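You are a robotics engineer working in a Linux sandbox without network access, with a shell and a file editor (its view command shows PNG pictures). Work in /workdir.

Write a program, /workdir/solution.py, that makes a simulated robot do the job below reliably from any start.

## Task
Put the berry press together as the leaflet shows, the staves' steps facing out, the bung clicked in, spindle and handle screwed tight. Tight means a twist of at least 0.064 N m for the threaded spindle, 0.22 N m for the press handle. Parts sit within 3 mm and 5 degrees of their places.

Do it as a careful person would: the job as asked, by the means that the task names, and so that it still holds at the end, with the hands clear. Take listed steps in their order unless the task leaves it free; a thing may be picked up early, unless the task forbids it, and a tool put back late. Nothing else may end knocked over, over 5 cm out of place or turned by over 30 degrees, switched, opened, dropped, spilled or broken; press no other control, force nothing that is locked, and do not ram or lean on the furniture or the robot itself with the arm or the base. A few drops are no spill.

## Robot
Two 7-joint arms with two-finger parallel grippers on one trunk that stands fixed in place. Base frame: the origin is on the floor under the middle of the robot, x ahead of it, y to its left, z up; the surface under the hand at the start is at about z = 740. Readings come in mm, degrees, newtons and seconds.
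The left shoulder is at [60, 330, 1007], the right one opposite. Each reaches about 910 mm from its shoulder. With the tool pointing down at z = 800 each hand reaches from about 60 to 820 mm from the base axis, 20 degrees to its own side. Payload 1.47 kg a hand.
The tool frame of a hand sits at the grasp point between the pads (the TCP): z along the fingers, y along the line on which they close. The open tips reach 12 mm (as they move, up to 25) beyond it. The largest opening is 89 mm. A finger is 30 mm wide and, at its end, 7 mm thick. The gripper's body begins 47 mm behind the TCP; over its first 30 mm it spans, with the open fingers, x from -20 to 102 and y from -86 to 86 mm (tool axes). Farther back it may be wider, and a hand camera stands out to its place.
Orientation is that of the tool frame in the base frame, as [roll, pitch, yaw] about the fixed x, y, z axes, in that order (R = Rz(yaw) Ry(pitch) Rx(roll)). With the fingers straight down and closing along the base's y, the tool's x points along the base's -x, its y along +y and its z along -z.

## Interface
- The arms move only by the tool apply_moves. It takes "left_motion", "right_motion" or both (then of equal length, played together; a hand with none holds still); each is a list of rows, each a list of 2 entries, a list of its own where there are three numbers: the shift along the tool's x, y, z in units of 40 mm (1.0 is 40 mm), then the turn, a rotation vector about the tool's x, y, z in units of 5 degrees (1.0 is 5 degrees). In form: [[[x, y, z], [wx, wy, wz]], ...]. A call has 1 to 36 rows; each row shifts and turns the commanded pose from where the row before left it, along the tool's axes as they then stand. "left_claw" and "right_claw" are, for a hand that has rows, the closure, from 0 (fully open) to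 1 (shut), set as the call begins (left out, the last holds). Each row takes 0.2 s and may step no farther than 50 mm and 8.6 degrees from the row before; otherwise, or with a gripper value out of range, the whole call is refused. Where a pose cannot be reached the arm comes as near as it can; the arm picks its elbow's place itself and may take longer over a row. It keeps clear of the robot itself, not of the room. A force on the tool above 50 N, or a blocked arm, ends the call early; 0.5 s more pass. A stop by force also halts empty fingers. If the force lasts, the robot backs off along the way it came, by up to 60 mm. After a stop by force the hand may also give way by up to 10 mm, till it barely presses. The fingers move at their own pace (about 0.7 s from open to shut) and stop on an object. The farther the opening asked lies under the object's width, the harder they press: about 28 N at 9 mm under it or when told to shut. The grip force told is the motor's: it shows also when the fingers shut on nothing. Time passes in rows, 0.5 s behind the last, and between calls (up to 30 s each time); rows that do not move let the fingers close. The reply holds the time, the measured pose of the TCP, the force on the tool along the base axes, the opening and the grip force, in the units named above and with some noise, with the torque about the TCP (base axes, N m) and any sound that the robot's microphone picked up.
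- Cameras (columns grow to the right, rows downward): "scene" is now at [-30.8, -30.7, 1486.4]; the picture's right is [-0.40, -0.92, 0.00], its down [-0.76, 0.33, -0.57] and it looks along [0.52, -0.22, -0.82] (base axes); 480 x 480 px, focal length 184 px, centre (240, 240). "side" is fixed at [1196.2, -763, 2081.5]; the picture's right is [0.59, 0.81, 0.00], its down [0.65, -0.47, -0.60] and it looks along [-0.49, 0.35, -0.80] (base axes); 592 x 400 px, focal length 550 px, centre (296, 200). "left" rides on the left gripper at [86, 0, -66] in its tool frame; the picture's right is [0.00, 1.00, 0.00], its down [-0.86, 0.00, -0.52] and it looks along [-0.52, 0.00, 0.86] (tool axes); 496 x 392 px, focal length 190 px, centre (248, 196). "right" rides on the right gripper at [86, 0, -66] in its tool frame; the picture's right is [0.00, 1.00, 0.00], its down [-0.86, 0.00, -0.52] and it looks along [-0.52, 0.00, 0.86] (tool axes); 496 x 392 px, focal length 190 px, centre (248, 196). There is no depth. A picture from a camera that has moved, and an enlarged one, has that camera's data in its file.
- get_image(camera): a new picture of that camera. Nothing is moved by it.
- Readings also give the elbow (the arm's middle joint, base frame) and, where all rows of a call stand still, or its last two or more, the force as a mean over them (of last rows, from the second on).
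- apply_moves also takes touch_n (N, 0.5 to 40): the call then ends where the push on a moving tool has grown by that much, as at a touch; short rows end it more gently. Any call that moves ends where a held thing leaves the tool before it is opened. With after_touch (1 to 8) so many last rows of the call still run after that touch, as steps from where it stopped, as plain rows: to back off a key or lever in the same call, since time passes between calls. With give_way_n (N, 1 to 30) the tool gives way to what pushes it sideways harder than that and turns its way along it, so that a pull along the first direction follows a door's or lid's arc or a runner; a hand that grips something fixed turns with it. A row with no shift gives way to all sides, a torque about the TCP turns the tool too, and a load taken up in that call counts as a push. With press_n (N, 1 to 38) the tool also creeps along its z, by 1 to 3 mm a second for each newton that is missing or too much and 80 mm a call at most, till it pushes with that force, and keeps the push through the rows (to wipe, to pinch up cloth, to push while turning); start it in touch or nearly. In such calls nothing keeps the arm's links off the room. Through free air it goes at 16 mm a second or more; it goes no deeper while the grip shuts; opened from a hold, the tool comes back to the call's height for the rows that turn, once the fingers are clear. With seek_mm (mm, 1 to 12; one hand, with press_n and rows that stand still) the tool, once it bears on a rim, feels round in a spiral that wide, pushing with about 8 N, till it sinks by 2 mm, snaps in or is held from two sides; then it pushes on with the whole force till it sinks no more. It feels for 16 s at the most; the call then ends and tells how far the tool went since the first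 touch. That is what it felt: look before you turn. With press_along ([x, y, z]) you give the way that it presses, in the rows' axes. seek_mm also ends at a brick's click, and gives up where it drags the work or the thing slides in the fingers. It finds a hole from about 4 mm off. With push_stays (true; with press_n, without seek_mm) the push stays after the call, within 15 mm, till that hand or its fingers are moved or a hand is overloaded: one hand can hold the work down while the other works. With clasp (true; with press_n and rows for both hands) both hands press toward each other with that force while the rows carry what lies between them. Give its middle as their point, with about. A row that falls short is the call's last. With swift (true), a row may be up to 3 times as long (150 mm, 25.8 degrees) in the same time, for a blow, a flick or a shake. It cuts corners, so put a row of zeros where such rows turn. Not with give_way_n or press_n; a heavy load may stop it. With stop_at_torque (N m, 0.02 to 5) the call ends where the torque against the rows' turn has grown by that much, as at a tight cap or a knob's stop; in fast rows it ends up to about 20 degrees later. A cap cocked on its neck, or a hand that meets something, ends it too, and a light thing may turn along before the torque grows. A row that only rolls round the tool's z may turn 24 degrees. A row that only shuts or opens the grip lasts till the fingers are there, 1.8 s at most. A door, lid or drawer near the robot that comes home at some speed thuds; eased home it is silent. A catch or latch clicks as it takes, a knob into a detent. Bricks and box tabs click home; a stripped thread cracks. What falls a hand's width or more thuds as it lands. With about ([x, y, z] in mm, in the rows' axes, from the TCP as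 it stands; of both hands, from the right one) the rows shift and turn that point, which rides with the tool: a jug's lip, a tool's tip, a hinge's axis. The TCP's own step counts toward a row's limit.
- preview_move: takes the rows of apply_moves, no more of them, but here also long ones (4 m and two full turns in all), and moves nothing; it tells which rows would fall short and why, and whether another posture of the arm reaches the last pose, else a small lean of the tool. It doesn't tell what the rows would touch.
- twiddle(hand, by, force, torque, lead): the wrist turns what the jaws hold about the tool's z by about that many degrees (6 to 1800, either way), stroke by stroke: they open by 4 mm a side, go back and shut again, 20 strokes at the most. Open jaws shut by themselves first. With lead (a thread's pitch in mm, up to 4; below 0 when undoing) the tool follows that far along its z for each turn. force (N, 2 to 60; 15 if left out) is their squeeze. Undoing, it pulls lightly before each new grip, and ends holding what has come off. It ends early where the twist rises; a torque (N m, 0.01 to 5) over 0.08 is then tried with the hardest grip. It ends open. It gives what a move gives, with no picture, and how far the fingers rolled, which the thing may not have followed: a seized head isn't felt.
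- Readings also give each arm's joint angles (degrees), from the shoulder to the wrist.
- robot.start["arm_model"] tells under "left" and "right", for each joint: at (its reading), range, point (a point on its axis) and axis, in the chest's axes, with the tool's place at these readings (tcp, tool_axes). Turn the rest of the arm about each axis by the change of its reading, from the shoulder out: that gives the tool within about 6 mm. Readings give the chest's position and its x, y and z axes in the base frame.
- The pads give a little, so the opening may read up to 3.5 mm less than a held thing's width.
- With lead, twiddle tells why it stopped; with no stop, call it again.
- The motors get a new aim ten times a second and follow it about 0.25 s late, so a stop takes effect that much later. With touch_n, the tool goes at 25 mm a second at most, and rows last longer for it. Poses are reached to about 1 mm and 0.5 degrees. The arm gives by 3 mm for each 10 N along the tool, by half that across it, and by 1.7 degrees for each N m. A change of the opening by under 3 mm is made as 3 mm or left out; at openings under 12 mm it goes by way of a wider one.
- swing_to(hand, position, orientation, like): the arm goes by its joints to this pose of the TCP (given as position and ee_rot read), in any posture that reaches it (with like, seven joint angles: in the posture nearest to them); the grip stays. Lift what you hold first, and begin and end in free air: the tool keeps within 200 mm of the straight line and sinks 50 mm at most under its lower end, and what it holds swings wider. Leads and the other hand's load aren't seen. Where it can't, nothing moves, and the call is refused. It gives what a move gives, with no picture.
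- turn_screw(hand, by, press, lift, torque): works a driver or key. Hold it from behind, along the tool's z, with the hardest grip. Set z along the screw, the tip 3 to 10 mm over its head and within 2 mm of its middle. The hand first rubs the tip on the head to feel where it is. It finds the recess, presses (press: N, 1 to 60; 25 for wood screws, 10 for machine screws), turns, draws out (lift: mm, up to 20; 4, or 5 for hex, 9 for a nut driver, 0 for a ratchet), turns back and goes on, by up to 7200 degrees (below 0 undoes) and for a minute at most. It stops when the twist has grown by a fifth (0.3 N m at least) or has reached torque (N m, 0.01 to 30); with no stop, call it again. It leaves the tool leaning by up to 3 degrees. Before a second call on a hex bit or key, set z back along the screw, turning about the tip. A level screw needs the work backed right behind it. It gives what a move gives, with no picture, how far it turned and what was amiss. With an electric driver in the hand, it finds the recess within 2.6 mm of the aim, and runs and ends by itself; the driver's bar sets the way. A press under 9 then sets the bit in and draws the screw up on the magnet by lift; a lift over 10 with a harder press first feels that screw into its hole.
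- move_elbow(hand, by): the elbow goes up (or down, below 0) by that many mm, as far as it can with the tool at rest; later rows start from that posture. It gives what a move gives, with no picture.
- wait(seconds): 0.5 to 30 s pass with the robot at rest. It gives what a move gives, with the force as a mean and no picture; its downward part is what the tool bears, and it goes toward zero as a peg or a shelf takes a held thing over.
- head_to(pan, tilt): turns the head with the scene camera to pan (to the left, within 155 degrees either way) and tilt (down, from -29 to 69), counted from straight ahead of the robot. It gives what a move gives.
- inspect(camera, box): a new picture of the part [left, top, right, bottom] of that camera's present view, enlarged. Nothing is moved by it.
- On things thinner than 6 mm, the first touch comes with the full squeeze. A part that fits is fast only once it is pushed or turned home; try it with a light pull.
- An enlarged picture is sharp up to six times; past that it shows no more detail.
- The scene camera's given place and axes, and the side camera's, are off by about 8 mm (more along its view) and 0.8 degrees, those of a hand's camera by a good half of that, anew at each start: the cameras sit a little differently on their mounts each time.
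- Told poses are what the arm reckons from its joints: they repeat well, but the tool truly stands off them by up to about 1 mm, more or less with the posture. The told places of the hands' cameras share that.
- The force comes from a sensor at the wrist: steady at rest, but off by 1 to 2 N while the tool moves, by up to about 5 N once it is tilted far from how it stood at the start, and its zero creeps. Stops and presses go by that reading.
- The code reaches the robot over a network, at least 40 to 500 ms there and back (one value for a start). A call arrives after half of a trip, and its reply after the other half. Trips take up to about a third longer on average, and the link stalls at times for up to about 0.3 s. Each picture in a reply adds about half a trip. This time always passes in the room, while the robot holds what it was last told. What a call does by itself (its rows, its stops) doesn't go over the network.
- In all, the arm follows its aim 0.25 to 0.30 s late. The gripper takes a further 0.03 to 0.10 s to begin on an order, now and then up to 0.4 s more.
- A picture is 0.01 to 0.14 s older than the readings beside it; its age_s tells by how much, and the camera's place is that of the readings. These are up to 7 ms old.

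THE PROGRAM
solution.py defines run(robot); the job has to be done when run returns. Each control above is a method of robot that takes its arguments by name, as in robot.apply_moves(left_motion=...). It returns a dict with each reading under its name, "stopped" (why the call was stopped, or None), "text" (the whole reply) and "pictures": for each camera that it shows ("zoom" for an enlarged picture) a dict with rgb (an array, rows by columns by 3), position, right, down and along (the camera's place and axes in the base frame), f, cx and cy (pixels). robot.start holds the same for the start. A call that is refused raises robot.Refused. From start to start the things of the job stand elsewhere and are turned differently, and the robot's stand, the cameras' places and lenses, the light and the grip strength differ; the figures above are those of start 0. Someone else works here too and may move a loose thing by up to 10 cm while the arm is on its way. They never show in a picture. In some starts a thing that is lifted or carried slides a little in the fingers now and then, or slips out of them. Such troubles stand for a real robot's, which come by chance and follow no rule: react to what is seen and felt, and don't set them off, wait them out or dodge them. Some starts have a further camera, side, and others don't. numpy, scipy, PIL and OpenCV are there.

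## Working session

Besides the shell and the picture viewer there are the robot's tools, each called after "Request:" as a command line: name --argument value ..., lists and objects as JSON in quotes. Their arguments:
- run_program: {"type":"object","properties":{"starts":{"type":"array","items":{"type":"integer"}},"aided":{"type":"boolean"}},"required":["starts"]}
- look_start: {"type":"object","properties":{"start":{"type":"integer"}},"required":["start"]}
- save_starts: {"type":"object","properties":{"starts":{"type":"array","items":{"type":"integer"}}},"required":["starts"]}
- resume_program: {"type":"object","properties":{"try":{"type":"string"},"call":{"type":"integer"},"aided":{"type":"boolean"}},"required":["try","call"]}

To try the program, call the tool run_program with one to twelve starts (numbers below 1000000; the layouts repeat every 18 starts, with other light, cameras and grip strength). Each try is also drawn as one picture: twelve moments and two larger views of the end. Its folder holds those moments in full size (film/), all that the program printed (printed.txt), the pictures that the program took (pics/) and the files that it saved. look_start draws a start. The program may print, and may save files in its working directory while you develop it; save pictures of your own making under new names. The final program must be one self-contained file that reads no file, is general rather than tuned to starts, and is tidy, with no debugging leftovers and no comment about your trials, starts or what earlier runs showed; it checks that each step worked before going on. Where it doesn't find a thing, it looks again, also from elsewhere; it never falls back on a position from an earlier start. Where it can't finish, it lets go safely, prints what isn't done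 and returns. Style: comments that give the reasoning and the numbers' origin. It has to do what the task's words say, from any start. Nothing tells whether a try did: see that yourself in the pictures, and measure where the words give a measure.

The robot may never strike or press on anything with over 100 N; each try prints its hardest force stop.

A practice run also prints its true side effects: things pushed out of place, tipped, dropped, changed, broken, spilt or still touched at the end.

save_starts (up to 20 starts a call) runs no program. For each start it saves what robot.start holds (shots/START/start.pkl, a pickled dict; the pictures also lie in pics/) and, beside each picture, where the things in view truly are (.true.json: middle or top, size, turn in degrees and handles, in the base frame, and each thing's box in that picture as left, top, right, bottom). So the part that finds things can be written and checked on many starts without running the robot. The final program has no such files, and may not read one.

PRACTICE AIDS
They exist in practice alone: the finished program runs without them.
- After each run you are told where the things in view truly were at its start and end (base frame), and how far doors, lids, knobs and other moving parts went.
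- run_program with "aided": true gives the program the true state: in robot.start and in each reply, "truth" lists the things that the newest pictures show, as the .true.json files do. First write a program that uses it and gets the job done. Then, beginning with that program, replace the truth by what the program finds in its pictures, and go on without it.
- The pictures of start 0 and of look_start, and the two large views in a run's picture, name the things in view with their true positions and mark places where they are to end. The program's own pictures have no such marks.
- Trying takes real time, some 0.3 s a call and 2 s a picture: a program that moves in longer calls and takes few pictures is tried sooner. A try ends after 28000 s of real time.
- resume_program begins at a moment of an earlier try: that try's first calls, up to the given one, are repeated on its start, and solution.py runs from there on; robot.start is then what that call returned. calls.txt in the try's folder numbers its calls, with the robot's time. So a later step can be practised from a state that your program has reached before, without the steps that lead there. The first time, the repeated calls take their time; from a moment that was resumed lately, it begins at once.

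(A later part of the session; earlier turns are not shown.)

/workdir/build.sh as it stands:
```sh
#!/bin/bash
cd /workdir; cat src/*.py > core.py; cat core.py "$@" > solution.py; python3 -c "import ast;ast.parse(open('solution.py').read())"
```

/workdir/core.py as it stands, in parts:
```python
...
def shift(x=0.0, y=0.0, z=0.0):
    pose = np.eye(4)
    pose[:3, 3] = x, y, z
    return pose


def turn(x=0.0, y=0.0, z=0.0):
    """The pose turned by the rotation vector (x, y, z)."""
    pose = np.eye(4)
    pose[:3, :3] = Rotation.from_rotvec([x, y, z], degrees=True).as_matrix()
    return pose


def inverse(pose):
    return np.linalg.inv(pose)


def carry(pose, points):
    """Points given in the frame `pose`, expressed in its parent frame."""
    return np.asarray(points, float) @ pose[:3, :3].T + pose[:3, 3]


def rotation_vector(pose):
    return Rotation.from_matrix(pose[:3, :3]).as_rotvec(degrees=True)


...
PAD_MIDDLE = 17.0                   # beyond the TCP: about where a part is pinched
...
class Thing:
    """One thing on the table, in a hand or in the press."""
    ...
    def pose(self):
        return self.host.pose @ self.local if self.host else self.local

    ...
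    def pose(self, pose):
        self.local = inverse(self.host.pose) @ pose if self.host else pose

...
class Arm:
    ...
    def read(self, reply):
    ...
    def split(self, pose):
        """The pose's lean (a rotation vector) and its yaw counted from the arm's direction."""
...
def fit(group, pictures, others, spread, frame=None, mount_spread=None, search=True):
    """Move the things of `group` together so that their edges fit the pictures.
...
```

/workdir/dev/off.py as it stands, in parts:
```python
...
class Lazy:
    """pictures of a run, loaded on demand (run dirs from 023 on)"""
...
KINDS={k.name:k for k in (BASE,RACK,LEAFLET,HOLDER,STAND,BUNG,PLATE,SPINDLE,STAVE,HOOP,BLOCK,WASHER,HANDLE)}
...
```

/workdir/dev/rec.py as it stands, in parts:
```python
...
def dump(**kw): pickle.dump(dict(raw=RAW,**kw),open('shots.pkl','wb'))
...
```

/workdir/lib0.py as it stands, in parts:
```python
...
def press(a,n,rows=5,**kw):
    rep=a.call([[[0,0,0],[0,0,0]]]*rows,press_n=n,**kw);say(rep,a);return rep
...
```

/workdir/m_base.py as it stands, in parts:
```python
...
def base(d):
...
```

```bash
cd /workdir && sed -n 400,770p src/f_job.py
```

```text
            arm.failures.append(stance.tool)
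        raise Setback(f'the {arm.side} hand met something on its way down')

    def see_taken(self, arm):
        """Find how the part sits between the pads. A picture tells directions far better than
        distances, so this is done while the part still rests at its known height."""
        part, pads = arm.load, arm.tool @ shift(z=PAD_MIDDLE)
        before = part.pose
        score = fit([part], [arm.close_up([part], 20)], self.things, (3, 1, 0, 1, 2, 1), pads)
        d = inverse(pads) @ part.pose @ inverse(before) @ pads; trace('taken', score, d[:3, 3], rotation_vector(d))  # DEV
        if score < SEEN:
            part.pose = before

    def see_held(self, arm):
        """Find whether the part has slid down or swivelled between the pads since then."""
        part, pads = arm.load, arm.tool @ shift(z=PAD_MIDDLE)
        pads = pads @ turn(y=np.degrees(np.arctan2(-pads[2, 0], -pads[2, 2])))  # z points down
        before, picture = part.pose, arm.close_up([part], 20)
        results = [(SEEN - 0.1, before)]
        # (slide to start from, spread, handicap): the more freedom, the more must speak for it.
        for slide, spread, handicap in ((0, (0, 1, 3, 1, 2, 1), 0), (5, (0, 1, 3, 1, 2, 1), 0.01),
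                                        (10, (0, 1, 3, 1, 2, 1), 0.02),
                                        (5, (0, 1, 8, 1, 30, 1), 0.04),
                                        (5, (10, 1, 20, 1, 25, 1), 0.08)):
            part.pose = shift(*slide * pads[:3, 2]) @ before
            score = fit([part], [picture], self.things, spread, pads)
            results.append((score - handicap, part.pose))
        score, part.pose = max(results, key=lambda result: result[0])
        d = inverse(pads) @ part.pose @ inverse(before) @ pads; trace('held', score, d[:3, 3], rotation_vector(d), [float(round(r[0], 2)) for r in results[1:]])  # DEV

    def see_press(self, arm):
        base = self.base
        before, picture = base.pose, arm.close_up([base])
        # The parts in it have play, so the base alone counts.
        score = refit([base], [picture], self.things, (2, 2, 2, 0, 0, 0.5), (15, 15, 2, 0, 0, 8),
                      before)
        correct_depth(base, picture, base.middle, (0, 0, 1), base.pose[2, 3] - TABLE)
        trace('press', score, base.pose[:3, 3], rotation_vector(turn(z=180) @ base.pose)[2])  # DEV
        if score < SEEN:
            base.pose = before
            raise Setback('the base is not where it was')

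    def deliver(self, arm, seat):
        """Bring the held part to its seat, or to a stop on the table."""
        part = arm.load
        grip = copy.copy(arm.grip)
        grip.tool = inverse(part.local)
        stance = self.first_leg(part, {(arm, grip): 0}, seat)
        trace('deliver', 'seat' if stance.seat else stance.tool[:3, 3], stance.cost, *arm.split(stance.tool))  # DEV
        self.approach(stance)
        self.see_held(arm)
        goal = stance.part_pose
        tool = goal @ inverse(part.local)
        lean = np.degrees(np.arccos(np.clip(-tool[2, 2], -1, 1)))
        if (self.planner(part).spare(arm, tool, grip.loose) < -0.5 or arm.strain(tool) == np.inf
                or stance.seat and lean > seat.lean + 1):
            raise Awkward(f'the {part.kind.name} has shifted in the fingers')
        if stance.seat:
            return self.insert(part, seat, inverse(self.base.pose) @ goal, stance)
        arm.move(raised(tool, stance.hover[2, 3] - stance.tool[2, 3]))
        self.descend(arm, raised(tool, 8), stance)
        left = arm.feel(raised(tool, -4), 1.5, step=1.5) - 4
        trace('set down', left, arm.force)  # DEV
        self.check_hold(arm)
        self.release(arm, goal, None)
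        self.withdraw(arm)

    def release(self, arm, pose, host):
        arm.load.put(pose, host)
        arm.jaws(arm.grip.loose)

    # --- setting in

    def insert(self, part, seat, local, stance):
        """Lower the held part into its seat, whose pose in the base's frame is `local`."""
        arm = self.right

        def tool(height, offset=(0, 0)):
            return shift(*offset, height) @ self.base.pose @ local @ inverse(part.local)

        part.haunts.append((self.base, raised(local, -seat.drop)))
        top = stance.hover[2, 3] - stance.tool[2, 3]
        arm.move(tool(top))
        self.see_press(arm)
        if top > seat.entry + 50:
            # Seen from close by, the base shares the errors with which the part was seen.
            self.descend(arm, tool(seat.entry + 12), stance)
            self.see_press(arm)
        self.descend(arm, tool(seat.entry + 6), stance)
        free, rim = arm.force[2], seat.entry
        arm.sounds.clear()
        for offset in PECKS:
            aim = tool(rim + 4, offset)
            if arm.tool[2, 3] < aim[2, 3] - 1:      # off the rim first, so as not to drag on it
                arm.move(raised(arm.tool, aim[2, 3] - arm.tool[2, 3]), step=8)
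            arm.settle(aim, 0.3)
            left = arm.feel(tool(-2, offset), 2.5) - 2
            rim = max(rim, left)    # it seems higher if the part has slid down since it was seen
            trace('insert', np.round(offset, 1), left, arm.force, arm.tool[:2, 3] - tool(0)[:2, 3])  # DEV
            if 1 < left < max(rim - 2.2, 4) and not seat.thread:    # in, but rubbing
                left = arm.feel(tool(-0.5, offset), seat.push) - 0.5
                trace('pushed', left, arm.force)  # DEV
            self.check_hold(arm)
            # Far under the rim, what is left to go is only such a slide.
            if (left < 10 and self.start_thread(part, free) if seat.thread
                    else left < np.clip(seat.entry / 2, 4, 12)):
                return self.release(arm, self.base.pose @ raised(local, -seat.drop), self.base)
        raise Setback(f'{seat.name} would not enter its seat')

    def finish(self, part, seat):
        """Fasten the part that was just let go, and make sure of it."""
        arm = self.right
        if seat.thread:
            return self.screw(part, seat)
        self.withdraw(arm)
        if part.kind is HOOP:
            return self.level_hoop(part)
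        self.check_seated(part, seat)
        if part.kind is BUNG:
            self.click(part)

    def misfit(self, part):
        """How far the part is off its place, as the right camera shows it now: the greater of
        its top's offset in mm and its turn in degrees."""
        expected, picture = part.pose, self.right.close_up([part], 20)
        top = 0, 0, part.kind.shape.skin[:, 2].max()
        spin = 0 if part.kind.fold == ROUND else 6
        score = fit([part], [picture], self.things, (3, 3, 5, 1, 1, spin))
        rise = (carry(part.pose, top) - carry(expected, top))[2]
        if abs(rise) < 7:           # no more than the error in depth from this far
            correct_depth(part, picture, carry(part.pose, top), (0, 0, 1), rise)
        offset = np.linalg.norm(carry(part.pose, top) - carry(expected, top))
        angle = abs(rotation_vector(inverse(expected) @ part.pose)).max()
        trace('seated', part.kind.name, score, rise, offset, rotation_vector(inverse(expected) @ part.pose))  # DEV
        part.pose = expected
        return max(offset, 0.75 * angle) if score > SEEN else np.inf

    def check_seated(self, part, seat, tolerance=3.0):
        """Look whether the part is where it was left; in doubt, also from the other side."""
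        arm = self.right
        if self.misfit(part) < tolerance:
            return
        for yaw in (130, 230):
            self.travel(arm, arm.aim(part.middle, 260, yaw + arm.azimuth(part.pose), 25))
            if self.misfit(part) < tolerance:
                return
        self.lose(part)
        raise Setback(f'{seat.name} does not sit as it should')

    def start_thread(self, part, free):
        """Turn the part by 200 degrees under a light push, so that it stays on when let go.
        True if it then resists a pull. `free` is what the tool bears with the part in the air."""
        arm = self.right
        down = (-arm.tool[2, :3]).tolist()
        arm.play(PAUSE, press_n=5, press_along=down)
        axis = shift(*part.pose[:3, 3])
        poses = [axis @ turn(z=-8 * k) @ inverse(axis) @ arm.tool for k in range(1, 26)]
        arm.play(arm.rows(poses), press_n=5, press_along=down, stop_at_torque=0.15)
        self.check_hold(arm)
        height = arm.tool[2, 3]
        trace('rolled', arm.tool[:3, 3], arm.force, arm.reply['stopped'])  # DEV
        # The arm gives, so each of these steps either lifts the part or pulls 3 N harder.
        for _ in range(8):
            arm.move(raised(arm.tool, 1.2))
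            trace('pulled', arm.tool[2, 3] - height, arm.force, free)  # DEV
            self.check_hold(arm)
            if arm.force[2] < free - 3:
                arm.move(raised(arm.tool, -1.5))
                return True
            if arm.tool[2, 3] > height + 2.5:
                break
        return False

    def screw(self, part, seat):
        """Screw the part down until it is tight, and feel whether it has got all the way."""
        arm, thread = self.right, seat.thread
        tips, tight = Grip((0, 0, thread.hold), 0, thread.width, 5), False
        for _ in range(8):          # twice the turns that the thread is long
            self.withdraw(arm)
            part.local = raised(part.local, self.touch(part, thread.top))
            left = part.local[2, 3] - thread.home
            if tight:
                self.withdraw(arm)
                if abs(left) > 3:
                    raise Impasse(f'{seat.name} has seized {left:.0f} mm short of its place')
                return
            arm.move(raised(arm.tool, 5))
            arm.jaws(tips.loose)
            yaw = arm.split(arm.tool)[1] + arm.azimuth(arm.tool)
            tool = tool_pose((part.pose @ tips.tool)[:3, 3], yaw)
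            arm.move(tool, step=5)
            arm.settle(tool)
            trace('ready', left, arm.tool[:3, 3], gap(arm.tool, tool))  # DEV
            height = arm.tool[2, 3]
            reply = arm.read(self.robot.twiddle(hand='right', by=720, force=20,
                                                torque=thread.torque, lead=thread.pitch))
            trace('twiddle', arm.tool[:3, 3], re.findall(r'(?:fingers|strokes|stopped).*', reply['text']))  # DEV
            part.local = raised(part.local, arm.tool[2, 3] - height)
            tight = 'torque asked for' in reply['text']
        raise Impasse(f'{seat.name} does not get tight')

    def reach_for(self, part, grips, turns):
        """Bring the right hand over a seated part, ready for the easiest of the grips."""
        planner = self.planner(part)
        stances = [planner.stance(self.right, grip, part.pose, 30, turns=turns) for grip in grips]
        if not any(stances):
            raise Setback(f'the fingers cannot get at the {part.kind.name}')
        stance = min(filter(None, stances), key=lambda stance: stance.cost)
        self.right.jaws(stance.grip.loose)
        self.approach(stance)
        return stance

    def touch(self, part, height):
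        """Put the shut fingertips on the part's top, which should be `height` over its
        underside. Returns how much higher it is."""
        stance = self.reach_for(part, [Grip((0, 0, height), 0, 0, 0)], ANY_TURN)
        self.descend(self.right, raised(stance.tool, 12), stance)
        left = self.right.feel(raised(stance.tool, -5), 2.0) - 5
        trace('top', left, self.right.force)  # DEV
        return left

    def click(self, bung):
        """Press the bung home with the shut fingers: open ones would slip on it at 28 N."""
        arm = self.right

        def is_home():
            return [s for s in arm.sounds if s in ('snap', 'click', 'pop')][-1:] not in ([], ['pop'])

        left = self.touch(bung, 36)
        if left > 1.8 or left < -3:
            self.withdraw(arm)
            if left < 0:
                self.lose(bung)
                raise Setback('the bung has fallen over')
            self.take_out(bung, raised(bung.pose, left))
            raise Awkward('the bung stands on the rim of its hole')
        for force in (10, 18, 25, 30, 34, 38):      # push fits take 5 to 35 N
            if not is_home():
                arm.play(PAUSE, press_n=force)
                trace('click', force, arm.tool[:3, 3], arm.force, arm.sounds)  # DEV
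        self.withdraw(arm)
        if not is_home():
            self.lose(bung)
            raise Setback('the bung did not click in')
        bung.local = raised(bung.local, -1.5)

    def see_from_above(self, part, spread):
        """The pose of a seated part as seen from straight over the press, where the errors in
        depth do no harm. The base is located in the same view, so that other errors cancel."""
        arm, point = self.right, carry(self.base.pose, (0, 0, part.local[2, 3]))
        poses = [arm.aim(point, 260, yaw + arm.azimuth(self.base.pose), 31)
                 for yaw in (180, 150, 210, 120, 240)]
        self.travel(arm, min(poses, key=arm.strain))
        self.see_press(arm)
        place = part.pose
        score = fit([part], [arm.close_up([part], 15)], self.things, spread)
        seen, part.pose = part.pose, place
        trace('above', part.kind.name, score, seen[:3, 3] - place[:3, 3], rotation_vector(seen @ inverse(place)))  # DEV
        if score < SEEN:
            self.lose(part)
            raise Setback(f'the {part.kind.name} is not in its seat')
        return seen

    def level_hoop(self, hoop):
        """Pushed by one lug the snug hoop stays up on the other side, and it springs aside when
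        let go. So it is taken by either lug in turn, centred and pushed down."""
        arm = self.right
        for count, lug in enumerate([(-80, 0, 4), (80, 0, 4)] * 3):
            seen = self.see_from_above(hoop, (5, 5, 8, 8, 8, 5))
            offset = carry(seen, lug) - carry(hoop.pose, lug)
            aside = np.linalg.norm((seen - hoop.pose)[:2, 3])
            if count >= 2 and aside < 1.2 + 0.2 * count and gap(seen, hoop.pose)[1] < 3:
                return
            stance = self.reach_for(hoop, [Grip(lug, across, 15.5, 6) for across in (0, 180)],
                                    [STILL])
            self.descend(arm, shift(*offset) @ stance.tool, stance)
            arm.settle(shift(*offset) @ stance.tool)
            arm.jaws(0)
            rest = arm.force[2]
            for _ in range(16):
                arm.move(raised(stance.tool, arm.tool[2, 3] - 1.8 - stance.tool[2, 3]), step=3)
                trace('lug', arm.tool[:3, 3] - stance.tool[:3, 3], arm.force, [(t['centre'], t['handles']) for t in truths(self, 'hoop')])  # DEV
                if arm.force[2] - rest > 10:
                    break
            arm.jaws(stance.grip.loose)
            self.withdraw(arm)
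            trace('hoop', [(t['centre'], t['handles']) for t in truths(self, 'hoop')])  # DEV
        raise Setback('the hoop does not stay centred')

    # --- the whole

    def advance(self, seat):
        """The next move toward getting a part into that seat. True once it is in for good."""
        if self.part not in self.things:
            self.part = self.next_part(seat.kind)
        part = self.part
        if part.host is self.base:
            self.finish(part, seat)
            self.part, self.left.failures, self.right.failures = None, [], []
            return True
        if isinstance(part.host, Arm):
            self.deliver(part.host, seat)
        else:
            self.pick(part, seat)
        return False

    def persist(self, aim, step):
        """Repeat `step` until it returns True, with a new look around after each setback."""
        setbacks, unsure = 0, False
        for _ in range(40):
            try:
                if unsure and self.bearings:
                    self.take_stock(self.overview())
                unsure = False
                if step():
                    return
            except (Setback, self.robot.Refused) as why:
                print(f'Setback in {aim}: {why}.')
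                for arm in self.left, self.right:
                    self.withdraw(arm)
                if not isinstance(why, Awkward):
                    unsure, setbacks = True, setbacks + 1
                    if setbacks > 6:
                        break
        raise Impasse(f'{aim} did not succeed')

    def put_aside(self, arm):
        """Leave what the hand holds on a bare spot of the table."""
        part = arm.load
        for spot in self.planner(part).free_spots(part.pose):
            low = shift(*spot - part.middle[:2], TABLE - part.skin()[:, 2].min()) @ arm.tool
            hover = raised(low, CRUISE)
            if arm.strain(low) + arm.strain(hover) < np.inf:
                self.travel(arm, hover)
                arm.feel(raised(low, -10), 2.0, step=4)
                return self.release(arm, part.pose, None)

    def leave(self):
        """Let go of everything and take the hands away."""
        for arm in self.left, self.right:
            try:
                self.withdraw(arm)
                if arm.load:
                    self.put_aside(arm)
                    self.withdraw(arm)
                self.park(arm)
            except (Setback, self.robot.Refused) as why:
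                print(f'The {arm.side} hand could not be put away: {why}.')


def run(robot):
    job, to_do = Job(robot), list(SEATS)
    try:
        job.persist('finding the parts', job.get_bearings)
        while to_do:
            trace('=====', to_do[0].name, job.right.reply['time'])  # DEV
            job.persist(f'fitting {to_do[0].name}', lambda: job.advance(to_do[0]))
            to_do.pop(0)
        print('The press is together.')
    except Impasse as why:
        print(f'Giving up: {why}. Not done: {", ".join(seat.name for seat in to_do)}.')
    job.leave()
```

```bash
cd /workdir && cat dev/ed.py dev/rec.py dev/main_dev.py dev/off.py dev/t_inhand.py dev/t_heap2.py dev/lg.sh; ls; ls runs 2>/dev/null | tail -5
```

```text
A='/workdir/src/a_geometry.py';B='/workdir/src/b_parts.py';C='/workdir/src/c_arm.py';D='/workdir/src/d_vision.py';E='/workdir/src/e_plan.py';F='/workdir/src/f_job.py'
def sub(f,a,b,n=1):
    s=open(f).read(); assert a in s,(f,a); open(f,'w').write(s.replace(a,b) if n==0 else s.replace(a,b,n))
def cut(f,a,b,new):
    s=open(f).read(); i=s.index(a); j=s.index(b,i) if b else len(s); open(f,'w').write(s[:i]+new+s[j:])

# ---- dev only: record what was believed at each picture
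import pickle
RAW=[];JOB=[]
_init=Picture.__init__
def _rec(self,arm,data):
    _init(self,arm,data);self.index=len(RAW);j=JOB[0]
    RAW.append(dict(data={k:v for k,v in data.items() if k!='rgb'},side=arm.side,opening=arm.opening,tool=arm.tool,mount=arm.mount,table=arm.table_colour,truth=arm.reply.get('truth'),time=arm.reply['time'],
        things=[(t.kind.name,t.pose,'hand' if isinstance(t.host,Arm) else t.host.kind.name if t.host else None) for t in j.things]))
    if len(RAW)%10==0: dump()
Picture.__init__=_rec
_jinit=Job.__init__
def _j(self,robot): _jinit(self,robot);JOB.append(self)
Job.__init__=_j
_trace=trace
def trace(*a): _trace('[%d]'%(len(RAW)-1),*a)
def dump(**kw): pickle.dump(dict(raw=RAW,**kw),open('shots.pkl','wb'))
import sys
class _Log:
    def __init__(s): s.f=open('log.txt','w')
    def write(s,t): s.f.write(t)
    def flush(s): s.f.flush()

_run=run
def run(robot):
    import traceback,time
    out=sys.stdout;sys.stdout=_Log()
    try: _run(robot)
    except Exception: traceback.print_exc(file=sys.stdout)
    finally:
        dump();print('cpu',time.process_time());sys.stdout.flush();sys.stdout=out
        print(''.join(l[:150] for l in open('log.txt') if not l.startswith('    [') )[-700:])
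import sys,pickle,glob,json,time
sys.path.insert(0,'/workdir')
from core import *
import core
np.set_printoptions(suppress=True,linewidth=200,precision=2)
class FA:
    def __init__(s): s.mount=STILL; s.opening=88.8; s.table_colour=None; s.side='right'
class Lazy:
    """pictures of a run, loaded on demand (run dirs from 023 on)"""
        s.raw=pickle.load(open(path+'/shots.pkl','rb'))['raw'];s.cache={};s.arms={'left':FA(),'right':FA()}
        s.files=sorted((f for f in glob.glob(path+'/pics/*.png') if '/000_' not in f),key=lambda f:int(f.split('/')[-1].split('_')[0]))
    def __len__(s): return len(s.raw)
    def __getitem__(s,i):
        r=s.raw[i];a=s.arms[r['side']];a.opening=r['opening'];a.mount=r['mount'];a.side=r['side']
        if r['table'] is not None:a.table_colour=r['table']
        if i not in s.cache:
            r['data']['rgb']=cv2.imread(s.files[i])[...,::-1].copy();p=Picture(a,r['data']);p.raw=r;s.cache[i]=p
        return s.cache[i]
    def things(s,i):
        return [Thing(KINDS[n],p) for n,p,h in s.raw[i]['things']]
KINDS={k.name:k for k in (BASE,RACK,LEAFLET,HOLDER,STAND,BUNG,PLATE,SPINDLE,STAVE,HOOP,BLOCK,WASHER,HANDLE)}
def load(path):
    D=pickle.load(open(path+'/shots.pkl','rb'))
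    arms={'left':FA(),'right':FA()};P=[]
    for r in D['raw']:
        a=arms[r['side']];a.opening=r['opening'];p=Picture(a,r['data']);p.raw=r;P.append(p)
        if r['table'] is not None:a.table_colour=r['table']
        a.mount=r['mount']
    return D,arms,P
def truth(n):
    T={}
    for f in glob.glob('/workdir/shots/%d/pics/*.true.json'%(n%18)):
        for t in json.load(open(f))['things']: T[(t['name'],tuple(t['centre']))]=t
    return list(T.values())
def overlay(p,things,others=(),scale=1):
    im=np.ascontiguousarray(p.raw['data']['rgb']).copy()
    if scale!=1: im=cv2.resize(im,None,fx=scale,fy=scale,interpolation=cv2.INTER_CUBIC)
    for t in things:
        tr=Trace(p,[t],list(others) or list(things))
        if len(tr.points):
            for u,v in p.project(tr.points)[0]:
                u,v=int(round((u+.5)*scale-.5)),int(round((v+.5)*scale-.5))
                if 0<=v<im.shape[0] and 0<=u<im.shape[1]: im[v,u]=(0,255,0)
    return im
RUNS=sorted(glob.glob('/workdir/runs/021_*'),key=lambda s:int(s.split('start')[-1]))
def num(r): return int(r.split('start')[-1])
from off import *
import re,collections
out=collections.defaultdict(list)
for run in sorted(glob.glob('/workdir/runs/%s_*'%sys.argv[1])):
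    R=pickle.load(open(run+'/shots.pkl','rb'))['raw'];log=open(run+'/log.txt').read()
    for m in re.finditer(r'\[(\d+)\] held[^\n]*\n(?:.*press.*\n)*.*?\[(\d+)\] press \S+ \[(.*?)\].*\n.*insert \[0. 0.\] (\S+)',log):
        i,j=int(m.group(1)),int(m.group(2));base=np.array(m.group(3).split(),float);left=float(m.group(4))
        r0,r1=R[i],R[j]
        h=[k for k,t in enumerate(r1['things']) if t[2]=='hand'];h0=[k for k,t in enumerate(R[i-1]['things']) if t[2]=='hand']
        if not h or not h0: continue
        name,after,_=r1['things'][h[0]]
        if name in('bung','handle'): continue
        nominal=r1['tool']@inverse(R[i-1]['tool'])@R[i-1]['things'][h0[0]][1]
        taken=r1['tool']@inverse(r0['tool'])@[t for t in r0['things'] if t[2]=='hand'][0][1]
        K=KINDS[name];c=carry(after,K.middle)
        t=min(r1['truth'],key=lambda x:np.linalg.norm(c-x['centre']))
        tb=np.array([455+50*round((base[0]-455)/50),50*round(base[1]/50),740]);eb=base-tb
        tl=lambda P:np.degrees(np.arccos(min(1,P[2,2])))
        Rt=r1['tool'][:3,:3]
        out[name].append([t['tilt'],tl(nominal),tl(taken),tl(after)]+sum((list((carry(P,K.middle)-t['centre']-eb)@Rt) for P in(nominal,taken,after)),[])+list(eb@Rt)+[left])
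for n,v in out.items():
    v=np.array(v);print(n,len(v),'tilt true',v[:,0].mean().round(2),'| rms(true - nominal, taken, held)',np.array([np.sqrt(((v[:,0]-v[:,k])**2).mean()) for k in(1,2,3)]))
    for k,s in((4,'nominal'),(7,'taken'),(10,'held'),(13,'base')): print('    ',s,'mean',v[:,k:k+3].mean(0),'sd',v[:,k:k+3].std(0))
    if n=='stave':
        miss=v[:,-1]>10;print('missed',miss.mean());print(v[miss][:,[0,1,2,3,4,5,7,8,10,11,12]])
from off import *
# t_heap2.py run first last kind x y : Heap on overview pictures
L=Lazy('/workdir/runs/'+sys.argv[1]);a,b=int(sys.argv[2]),int(sys.argv[3]);K=KINDS[sys.argv[4]];c=np.array([float(sys.argv[5]),float(sys.argv[6]),780])
known=L.things(b);P=[L[i] for i in range(a,b+1)]
pts=c+np.mgrid[-96:97:24,-96:97:24,0:1].reshape(3,-1).T
S=sharpest(P,pts,4);print([P.index(p)+a for p in S],[round(p.shows(pts).mean(),2) for p in S])
print([(t.pose[:3,3],rotation_vector(t.pose)) for t in known if t.kind is LEAFLET])
t0=time.time();h=Heap(S,c,[t for t in known if t.kind is not LEAFLET]);C=h.candidates(K,30);print('cpu',time.time()-t0)
res=[]
for k,pose in enumerate(C):
    t=Thing(K,pose);s=fit([t],S,[x for x in known if x.kind is not LEAFLET],(4,4,4,6,6,6));res.append((s,colour_doubt(t,S,known),k,t))
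res.sort(key=lambda r:-r[0]+r[1])
for s,d,k,t in res[:6]: print(k,round(s,2),round(d,2),t.middle,t.pose[:3,2],t.pose[:3,0])
cv2.imwrite('/tmp/m.png',np.vstack([np.hstack([overlay(p,[res[0][3]],scale=1.5) for p in S[k:k+2]]) for k in(0,2)])[...,::-1])
#!/bin/bash
# lg.sh run from-pattern nlines
grep -v '^\(right\|left\)[_ ]\|^chest\|^head pan' /workdir/runs/$1/log.txt | sed 's/^    //; s/  */ /g' | awk -v p="$2" '$0~p{f=1} f' | cut -c1-${W:-170} | head -${3:-60}
base.pkl
build.sh
core.py
dev
lib0.py
m.png
m2.png
m_base.py
m_base2.py
m_left.py
m_left2.py
m_parts.py
main0.py
meas.py
mont.py
pics
pr.sh
rack.pkl
reach.py
runs
shots
solution.py
src
start0
026_start225
026_start226
026_start227
027_start222
028_start222
```

```bash
cd /workdir && for r in runs/026_*; do echo "== $r"; grep -h "no preview\|short\|swing refused" $r/log.txt | cut -c1-260; done; grep -h "fall short" -r runs/*/log.txt runs/*/printed.txt 2>/dev/null | head -8 | cut -c1-500
```

```text
== runs/026_start216
    [28] no preview left [-66.4, -21.3, 141.5, 140.6, 11.3, -29.9, 10.8]
== runs/026_start217
== runs/026_start218
== runs/026_start219
    [23] no preview left [-126.5, -43.7, 148.9, 73.0, 69.1, 76.5, -105.5]
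== runs/026_start220
    [94] short 5.02 0.29 [11.6, 21.1, 4.9, 85.9, -1.9, 73.2, -59.0] []
    [112] short 4.14 0.51 [-29.2, -31.3, -5.4, 125.8, -3.1, 85.6, -83.9] []
    [155] no preview right [-81.9, -17.2, 98.0, 115.9, 19.4, 63.1, 172.6]
    [155] short 61.79 21.5 [-164.6, -99.9, 21.6, 114.7, 58.0, 154.8, 175.4] ["right hand out of reach, approached as far as the arm can: row 21 (row 21: the arm would meet the robot's body; short by 18.0 mm and 6.0 degrees)"]
== runs/026_start221
    [-1] short 29.55 16.4 [-170.3, -100.0, 21.7, 114.4, 58.4, 154.5, 175.2] ["right hand out of reach, approached as far as the arm can: row 17 (row 17: the arm would meet the robot's body; short by 14.0 mm and 8.0 degrees)"]
== runs/026_start222
    [71] short 5.63 0.54 [1.6, 35.5, 53.6, 77.5, -28.0, 80.3, 84.4] []
    [107] short 4.08 0.58 [-10.7, -34.6, -19.3, 127.0, -10.5, 86.4, -75.6] []
    [177] no preview right [-134.4, -23.7, 147.0, 93.2, 13.4, 66.8, 174.4]
    [177] short 128.0 39.5 [-154.8, -99.4, 23.0, 111.2, 65.8, 155.0, 175.2] ["right hand out of reach, approached as far as the arm can: row 18 (row 18: the arm would meet the robot's body; short by 3.0 mm and 1.0 degrees)"]
== runs/026_start223
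== runs/026_start224
== runs/026_start225
    [42] no preview left [13.1, 5.6, 25.2, 105.8, -2.9, 69.0, 2.2]
== runs/026_start226
    [17] no preview right [-38.4, -9.5, 86.1, 105.7, -13.7, 56.7, 54.8]
    [17] short 84.77 0.41 [-140.2, -115.7, -56.3, 114.2, 156.6, 164.2, 69.2] ["right hand out of reach, approached as far as the arm can: row 20 (row 20: the arm would meet the robot's body; short by 12.0 mm and 0.0 degrees)"]
Setback in fitting the bung: the right arm fell short of its aim.
    [17] short 543.31 75.54 [-141.8, -105.5, -46.4, 120.6, 148.4, 176.2, 37.7] ["right hand out of reach, approached as far as the arm can: row 6 (row 6: the arm would meet the robot's body; short by 34.0 mm and 5.0 degrees)"]
== runs/026_start227
right hand would fall short: row 2, 3 (row 2: the arm would meet the robot's body; short by 165.0 mm and 0.0 degrees; another posture of the arm reaches the last pose)
```

```bash
cd /workdir && ./build.sh && cd dev && python3 t_inhand.py 026 2>&1 | head -50; grep -h " held " ../runs/026_*/log.txt | awk '{print}' | sed 's/  */ /g' | python3 -c "
import sys,re,numpy as np
n=0;c=[0]*5
for l in sys.stdin:
    m=re.findall(r'\[([^\]]*)\]',l)
    s=[float(x) for x in m[-1].split(',')];k=int(np.argmax(s));c[k]+=1
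    if k>=3: print(l.strip())
print(c)"
```

```text
plate 11 tilt true 0.27 | rms(true - nominal, taken, held) [0.47 0.54 0.41]
     nominal mean [ 0.3   0.05 -0.19] sd [1.   0.7  0.86]
     taken mean [-0.11  0.21 -0.19] sd [0.8  0.97 0.85]
     held mean [ 0.11 -0.08 -0.3 ] sd [0.5  0.36 0.39]
     base mean [ 0.25 -0.06  0.  ] sd [0.54 0.54 0.  ]
spindle 11 tilt true 1.36 | rms(true - nominal, taken, held) [0.44 0.86 1.24]
     nominal mean [0.41 0.26 0.88] sd [0.47 0.56 0.47]
     taken mean [-0.31  0.22  0.88] sd [0.74 0.78 0.47]
     held mean [0.82 0.19 1.32] sd [0.54 0.41 0.7 ]
     base mean [ 0.36 -0.05 -0.01] sd [0.53 0.52 0.02]
stave 108 tilt true 0.55 | rms(true - nominal, taken, held) [0.42 0.59 0.66]
     nominal mean [-0.02 -0.13 -0.04] sd [0.68 0.66 1.28]
     taken mean [-0.52 -0.12 -0.04] sd [1.02 0.77 1.29]
     held mean [-0.39 -0.24  0.34] sd [0.67 0.58 0.76]
     base mean [ 0.45  0.1  -0.  ] sd [0.53 0.57 0.01]
missed 0.39814814814814814
[[ 1.    0.5   0.53  0.11 -0.18 -0.13 -1.31  0.22 -0.85 -0.74  0.8 ]
 [ 0.    0.51  0.33  0.3   0.21 -0.11 -0.81 -0.32 -0.82  0.01  0.32]
 [ 0.    0.1   0.26  0.16  0.24 -0.46 -0.29 -0.66 -0.23 -0.31  0.03]
 [ 0.    0.32  0.58  0.11  0.53  0.82 -0.14  0.97 -0.51  0.22 -0.85]
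 [ 1.    1.02  1.5   0.51  0.07 -0.72  0.82 -0.39 -0.42 -1.37  0.84]
 [ 1.    1.17  0.41  0.1  -0.47 -0.26 -1.45 -0.04 -1.11 -0.16  1.69]
 [ 1.    1.13  1.04  0.13  0.42 -0.18 -0.5  -0.2   0.2  -0.15  0.15]
 [ 0.    0.41  0.38  0.28  1.   -0.07  0.63  0.54  0.5  -0.09 -1.27]
 [ 1.    0.5   0.19  0.22  0.62 -1.57 -0.38 -1.75 -0.23 -0.65  0.48]
 [ 1.    0.41  0.57  0.23 -0.12  0.41 -1.1  -0.3  -0.62  0.81  1.01]
 [ 1.    0.4   0.41  0.28 -0.44 -0.32 -0.26  0.43 -0.36 -0.14  1.19]
 [ 0.    0.45  0.02  0.23  0.41 -0.53  0.8  -0.12  0.99 -0.33  0.03]
 [ 1.    1.08  0.22  0.23 -0.88  0.11 -0.15  0.25 -0.08 -0.64  0.63]
 [ 0.    0.71  0.58  0.34 -0.47  0.06 -0.45  0.36 -0.14  1.28 -0.35]
 [ 1.    0.91  1.17  0.16  0.03  0.13  0.89  0.7   0.08  0.81 -0.39]
 [ 0.    0.5   0.33  0.23 -1.01  0.15 -0.28  0.59 -0.29  0.36 -0.16]
 [ 0.    0.36  0.41  0.33  0.22  0.54  0.5   0.44  0.55 -0.    0.64]
 [ 1.    0.58  0.52  0.12 -0.12  0.29 -0.39 -0.47 -0.2  -0.24  0.41]
 [ 1.    0.82  0.69  0.2  -0.06  1.13 -0.45  1.3  -0.01  0.63  0.99]
 [ 1.    1.22  1.32  0.22  0.13 -0.06 -1.92  0.09 -1.06 -0.08  0.47]
 [ 1.    0.41  0.09  0.12  0.85 -0.12 -0.24  0.41 -0.31 -0.17  1.1 ]
 [ 0.    0.28  0.18  0.05  0.01  1.43 -0.03  1.39 -0.04  0.6  -0.1 ]
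 [ 1.    0.92  0.51  0.22 -0.73  1.72 -0.74  1.48 -0.51  0.22  0.81]
 [ 1.    0.94  0.52  0.28  0.26 -0.85 -1.08 -1.17 -1.09  0.06 -0.22]
 [ 0.    0.    0.95  0.12 -0.66 -1.18  1.08 -1.    0.47 -0.88 -0.37]
 [ 1.    1.41  0.53  0.23 -0.35  0.6  -1.09 -0.12 -1.13 -0.47  1.57]
 [ 1.    1.02  0.57  0.12 -1.03 -0.24 -2.17 -0.95 -1.63 -0.35  2.48]
 [ 0.    0.2   0.54  0.36  0.89  0.32  0.77  0.36  0.49 -0.53 -0.36]
 [ 1.    0.9   0.55  0.46 -0.92  0.36 -0.93  0.09 -0.57 -0.23  2.16]
 [ 1.    0.86  0.05  0.16  1.38 -0.36  0.09 -0.19  0.03 -0.12  0.72]
 [ 1.    0.41  0.53  0.37  0.19 -0.32  1.06 -0.51  1.   -1.28  0.24]
 [ 0.    0.42  0.25  0.05 -0.18 -0.2   0.24 -0.59  0.1  -0.3   0.14]
 [ 1.    1.02  0.55  0.23 -1.82  0.44 -1.64  0.6  -2.16 -0.1   0.86]
 [ 2.    1.1   0.7   0.1  -1.47  0.93 -2.86  0.91 -2.37  0.6   0.86]
[38] held 0.71 [ 0.87 -0.16 -0.5 ] [-0.36 -0.4 -0.02] [0.69, 0.67, 0.34, 0.65, 0.71]
[123] held 0.78 [ 2.01 1.51 -1.78] [-0.6 1.42 0.17] [0.64, 0.48, 0.21, 0.6, 0.78]
[126] held 0.7 [ 1.69 0.48 -0.97] [-0.77 0.29 -0.43] [0.64, 0.62, 0.3, 0.6, 0.7]
[32] held 0.72 [ 0.94 -0.98 -1.27] [-0.13 0.14 -0.29] [0.69, 0.66, 0.31, 0.65, 0.72]
[110] held 0.72 [ 1.14 0.5 -1.9 ] [-0.16 -0.86 -0.22] [0.7, 0.45, 0.31, 0.67, 0.72]
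[124] held 0.72 [ 2.15 -0.32 -1.75] [ 0.39 1.08 -0.1 ] [0.64, 0.5, 0.31, 0.6, 0.72]
[26] held 0.65 [ 0.01 -0.7 0.6 ] [ 1.5 -6.01 -0.18] [0.63, 0.31, 0.26, 0.65, 0.59]
[126] held 0.74 [ 1.74 0.37 -2.67] [-0.12 -2.88 0.1 ] [0.63, 0.38, 0.25, 0.59, 0.74]Traceback (most recent call last):
  File "<string>", line 6, in <module>
    s=[float(x) for x in m[-1].split(',')];k=int(np.argmax(s));c[k]+=1
                         ~^^^^
IndexError: list index out of range
```

```bash
cd /workdir/dev && cat > t_inhand2.py <<'EOF'
from off import *
import re,collections
out=collections.defaultdict(list)
for run in sorted(glob.glob('/workdir/runs/%s_*'%sys.argv[1])):
    L=Lazy(run);R=L.raw;log=open(run+'/log.txt').read()
    for m in re.finditer(r'\[(\d+)\] held[^\n]*\n(?:.*press.*\n)*.*?\[(\d+)\] press \S+ \[(.*?)\].*\n.*insert \[0. 0.\] (\S+)',log):
        i,j=int(m.group(1)),int(m.group(2));base=np.array(m.group(3).split(),float);left=float(m.group(4))
        r0,r1=R[i],R[j]
        h0=[k for k,t in enumerate(R[i-1]['things']) if t[2]=='hand']
        if not h0: continue
        name=R[i-1]['things'][h0[0]][0]
        nominal=r0['tool']@inverse(R[i-1]['tool'])@R[i-1]['things'][h0[0]][1]
        K=KINDS[name];part=Thing(K,nominal);others=[Thing(KINDS[n],p) for n,p,h in r0['things'] if h!='hand']
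        pads=r0['tool']@shift(z=PAD_MIDDLE);pads = pads @ turn(y=np.degrees(np.arctan2(-pads[2, 0], -pads[2, 2])))
        pic=L[i];res=[]
        for slide,spread in ((0,(0,1,3,0,0,0)),(5,(0,1,3,0,0,0)),(10,(0,1,3,0,0,0)),(5,(0,1,8,0,30,0)),(5,(10,1,20,0,25,0)),(0,(1,1,3,0,0,0))):
            part.pose=shift(*slide*pads[:3,2])@nominal
            s=fit([part],[pic],others,spread,pads);d=inverse(pads)@part.pose@inverse(nominal)@pads
            P=r1['tool']@inverse(r0['tool'])@part.pose;c=carry(P,K.middle)
            t=min(r1['truth'],key=lambda x:np.linalg.norm(c-x['centre']))
            tb=np.array([455+50*round((base[0]-455)/50),50*round(base[1]/50),740]);eb=base-tb
            res.append([s,*d[:3,3],rotation_vector(d)[1],*((c-t['centre']-eb)@r1['tool'][:3,:3]),t['tilt']])
        out[name].append(res);L.cache.clear()
pickle.dump(dict(out),open('/tmp/inhand.pkl','wb'))
for n,v in out.items():
    v=np.array(v);print(n,len(v))
    b=v[:,:3,0].argmax(1);best=v[np.arange(len(v)),b]
    print('  best3 score',best[:,0].mean(),'err mean',best[:,5:8].mean(0),'sd',best[:,5:8].std(0))
    for k in (3,4,5): print('  hyp',k,'gain mean %.2f max %.2f'%((v[:,k,0]-best[:,0]).mean(),(v[:,k,0]-best[:,0]).max()),'err',v[:,k,5:8].mean(0),v[:,k,5:8].std(0))
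    for a,bb in zip(v,best):
        if max(a[3:5,0])-bb[0]>0.08: print('     ',bb,'|',a[3,:5],'|',a[4,:8])
EOF
time python3 t_inhand2.py 026
```

```text
bung 11
  best3 score 0.5620514684170249 err mean [  7.95 -28.92 -32.34] sd [ 81.32 173.81  15.59]
  hyp 3 gain mean 0.06 max 0.14 err [  6.94 -28.98 -30.08] [ 81.38 173.88  15.36]
  hyp 4 gain mean 0.07 max 0.14 err [  7.05 -28.92 -30.57] [ 82.05 173.83  16.34]
  hyp 5 gain mean 0.04 max 0.10 err [  6.97 -28.99 -30.88] [ 81.4  173.82  16.11]
      [   0.55    0.     -0.02   -2.33    0.     94.31 -151.71  -39.66    0.  ] | [ 0.63 -0.23 -0.21 -0.66 -1.94] | [   0.63   -0.13   -0.11   -0.76   -1.93   93.61 -151.8   -38.1 ]
      [  0.48   0.     0.38  -2.26   0.   108.02 -74.34 -34.14   0.  ] | [ 0.57  1.34  0.45 -1.15 -4.07] | [  0.54   2.63   0.48  -1.95  -5.75 109.01 -74.24 -33.83]
      [  0.44  -0.    -0.53  -1.65  -0.    41.87 211.76 -37.37   0.  ] | [ 0.52 -0.23 -0.61  0.54 -2.41] | [  0.55  -5.53  -0.85   4.72   3.56  37.09 211.44 -31.26]
      [   0.57    0.     -1.23   -3.29    0.   -101.2   208.37  -44.42    0.  ] | [ 0.71 -0.21 -1.09 -0.49 -2.8 ] | [   0.71    0.     -1.11   -0.71   -2.96 -102.16  208.48  -41.86]
plate 11
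  best3 score 0.719147626022055 err mean [ 0.29 -0.15 -0.53] sd [1.   0.42 1.19]
  hyp 3 gain mean 0.00 max 0.06 err [-0.03  0.1   0.22] [0.64 0.59 1.45]
  hyp 4 gain mean 0.09 max 0.32 err [ 0.12 -0.06 -0.33] [0.49 0.33 0.31]
  hyp 5 gain mean 0.08 max 0.32 err [ 0.17 -0.06 -0.41] [0.49 0.34 0.41]
      [ 0.73  0.    0.88 -0.89 -0.   -0.01  0.46 -0.99  0.  ] | [ 0.71  0.06  0.89 -0.97  0.32] | [ 0.83 -0.75  0.77 -0.26 -0.1  -0.78  0.35 -0.36]
      [ 0.63  0.   -0.09  0.46  0.   -0.75 -0.84  0.96  0.  ] | [ 0.64  0.07  0.08  0.43 -0.77] | [ 0.79  1.06  0.08 -0.63  0.06  0.33 -0.68 -0.12]
      [ 0.57 -0.    0.59 -0.69 -0.    0.94 -0.01 -3.22  0.  ] | [ 0.63 -0.24  1.02  1.14  1.44] | [ 0.81 -1.3   0.87  1.99  0.89 -0.17  0.27 -0.52]
      [ 0.51  0.   -0.61 -2.52 -0.    2.83 -0.74 -2.02  0.  ] | [  0.45  -0.97   1.6    3.9  -11.73] | [ 0.84 -1.91 -0.11 -1.16 -0.14  0.91 -0.23 -0.63]
spindle 11
  best3 score 0.7722596767215677 err mean [0.41 0.19 1.29] sd [0.47 0.4  1.91]
  hyp 3 gain mean -0.00 max 0.06 err [1.71 0.19 4.08] [0.72 0.42 3.43]
  hyp 4 gain mean -0.06 max 0.06 err [1.13 0.18 2.66] [0.91 0.41 8.08]
  hyp 5 gain mean 0.01 max 0.02 err [0.92 0.18 0.3 ] [0.58 0.4  0.67]
stave 108
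  best3 score 0.7510909170274628 err mean [-0.02 -0.21 -0.25] sd [0.67 0.54 0.88]
  hyp 3 gain mean 0.02 max 0.09 err [ 0.1  -0.21 -0.29] [0.53 0.54 0.89]
  hyp 4 gain mean 0.01 max 0.11 err [ 0.13 -0.21 -1.19] [0.87 0.53 3.2 ]
  hyp 5 gain mean 0.02 max 0.10 err [ 0.26 -0.21 -0.58] [0.59 0.53 1.06]
      [ 0.64 -0.   -0.47  0.21  0.   -1.31 -0.05  0.63  1.  ] | [ 0.73  0.11 -0.48  0.1   0.89] | [ 0.75  1.86 -0.44 -1.3   0.2   0.68 -0.02 -0.9 ]
      [ 0.63 -0.    0.33 -0.19  0.   -0.76  0.42  0.44  2.  ] | [ 0.7   0.04  0.36 -0.04  0.65] | [ 0.71  1.26  0.26 -1.25  0.23  0.68  0.35 -0.63]
      [ 0.68  0.   -1.12 -2.35 -0.    1.57 -0.49 -2.23  0.  ] | [ 0.77 -0.09 -1.11 -2.07 -1.32] | [ 0.79 -1.92 -1.15 -0.67 -0.49 -0.77 -0.52 -0.61]
      [ 0.64  0.   -0.41 -0.02 -0.   -0.92 -0.05  1.69  1.  ] | [ 0.71  0.12 -0.28 -0.2   0.89] | [ 0.74  1.46 -0.32 -1.29  0.36  0.79  0.04  0.4 ]
      [ 0.68 -0.    0.38 -0.96  0.   -0.86  0.94  0.03  2.  ] | [ 0.76  0.03  0.34 -0.92  1.04] | [ 0.78  1.19  0.25 -1.82  0.59  0.77  0.81 -0.85]
      [ 0.71 -0.   -0.32 -1.29  0.    0.71 -0.32 -0.87  0.  ] | [ 0.79 -0.1  -0.42 -1.25 -0.71] | [ 0.8  -1.11 -0.43 -0.41 -0.32 -0.65 -0.43  0.01]
      [ 0.72 -0.   -0.   -1.35  0.   -0.78 -0.84 -0.33  1.  ] | [ 0.79  0.27 -0.08 -1.43  0.45] | [ 0.81  1.64 -0.09 -2.64 -0.04  0.8  -0.92 -1.64]
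hoop 9
  best3 score 0.7211923968914342 err mean [-0.32  0.1  -0.15] sd [0.81 0.33 1.01]
  hyp 3 gain mean 0.11 max 0.34 err [-0.31  0.05 -0.01] [0.71 0.37 0.61]
  hyp 4 gain mean 0.11 max 0.33 err [-0.41  0.05 -0.02] [0.57 0.36 0.63]
  hyp 5 gain mean 0.11 max 0.35 err [-0.07  0.05 -0.  ] [0.62 0.36 0.63]
      [ 0.53  0.    1.54 -1.04  0.   -0.4   0.69  0.13  1.  ] | [0.78 0.21 1.59 1.5  1.85] | [0.79 0.82 1.56 0.64 1.19 0.46 0.7  0.18]
      [ 0.69 -0.    1.18  0.15  0.   -1.22  0.35  0.19  0.  ] | [0.86 0.06 1.25 1.43 1.29] | [ 0.86  0.71  1.25  0.4   0.54 -0.5   0.43 -0.3 ]
      [ 0.7  -0.    0.51 -0.06  0.   -1.12 -0.21  0.3   2.  ] | [0.79 0.04 0.44 1.2  1.06] | [ 0.79  0.36  0.44  0.74  0.71 -0.75 -0.29  0.13]
      [ 0.53  0.   -0.02 -1.79 -0.    1.66  0.24 -2.47  2.  ] | [ 0.88 -0.15 -0.53 -3.24 -2.7 ] | [ 0.87 -2.35 -0.53  0.24 -0.04 -0.7  -0.26 -0.39]
block 18
  best3 score 0.7348641096327299 err mean [ 0.11 -0.15 -0.16] sd [0.46 0.56 0.63]
  hyp 3 gain mean 0.02 max 0.12 err [ 0.12 -0.18 -0.27] [0.5  0.56 0.63]
  hyp 4 gain mean 0.07 max 0.22 err [ 1.08 -0.1  -1.09] [0.45 0.56 0.36]
  hyp 5 gain mean 0.06 max 0.22 err [ 0.92 -0.11 -0.86] [0.43 0.58 0.48]
      [ 0.68  0.   -0.26 -0.67  0.   -0.82  0.71 -0.15  0.  ] | [ 0.68  0.03 -0.26 -0.79 -0.22] | [ 0.8   1.38 -0.12 -1.86 -0.06  0.58  0.85 -1.31]
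      [ 0.72 -0.    0.29 -0.35  0.   -0.12 -0.02  0.06  0.  ] | [ 0.75  0.07  0.3  -0.55 -0.95] | [ 0.83  1.01  0.44 -1.69 -0.32  0.82  0.13 -1.25]
      [ 0.73 -0.    0.22  0.33 -0.    0.54  0.05  0.76  1.  ] | [0.73 0.01 0.21 0.31 0.12] | [ 0.81  1.27  0.42 -0.85  0.79  1.91  0.24 -0.41]
      [ 0.62  0.   -0.16  0.33 -0.   -0.39 -1.1   0.86  1.  ] | [ 0.66  0.28 -0.08 -0.22 -0.57] | [ 0.84  2.03  0.35 -1.79 -0.05  1.61 -0.59 -1.27]
      [ 0.64  0.   -0.88  0.97  0.   -0.38  0.12  1.09  0.  ] | [ 0.63 -0.02 -0.88  0.9  -0.27] | [ 0.8   2.2  -0.85 -0.81  0.29  1.86  0.15 -0.69]
      [ 0.67  0.   -0.87  3.3   0.    0.08 -0.14 -0.11  1.  ] | [ 0.79  0.15 -1.22  2.61  1.  ] | [ 0.81  0.82 -1.21  1.79  1.38  1.36 -0.48 -1.61]
      [ 0.65 -0.    0.14  2.41  0.   -0.26 -0.83  0.23  0.  ] | [0.66 0.01 0.14 2.4  0.12] | [ 0.8   1.7  -0.04  1.08  0.38  1.51 -1.01 -1.06]
washer 9
  best3 score 0.729763673644605 err mean [ 0.07 -0.2  -0.29] sd [0.67 0.54 0.71]
  hyp 3 gain mean 0.04 max 0.09 err [ 0.25 -0.19 -0.55] [0.75 0.55 0.84]
  hyp 4 gain mean 0.05 max 0.10 err [ 0.47 -0.19 -0.76] [0.36 0.55 0.42]
  hyp 5 gain mean 0.02 max 0.07 err [-0.59 -0.19  0.27] [0.45 0.52 0.52]
      [ 0.72 -0.   -0.11 -0.82 -0.    0.72 -0.62 -1.35  1.  ] | [ 0.8   0.26 -0.05 -1.27  1.48] | [ 0.81 -0.45 -0.04 -0.59  0.95  0.32 -0.55 -1.11]
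handle 9
  best3 score 0.756313308117786 err mean [ -0.04  -0.06 -69.78] sd [1.69 0.91 0.58]
  hyp 3 gain mean 0.01 max 0.02 err [ -0.1   -0.07 -69.59] [1.69 0.92 0.58]
  hyp 4 gain mean 0.02 max 0.03 err [  1.19  -0.06 -70.66] [1.68 0.9  0.69]
  hyp 5 gain mean 0.01 max 0.03 err [  0.65  -0.06 -70.31] [1.8  0.9  0.65]
real	0m17.958s
user	0m34.731s
sys	0m0.164s
```

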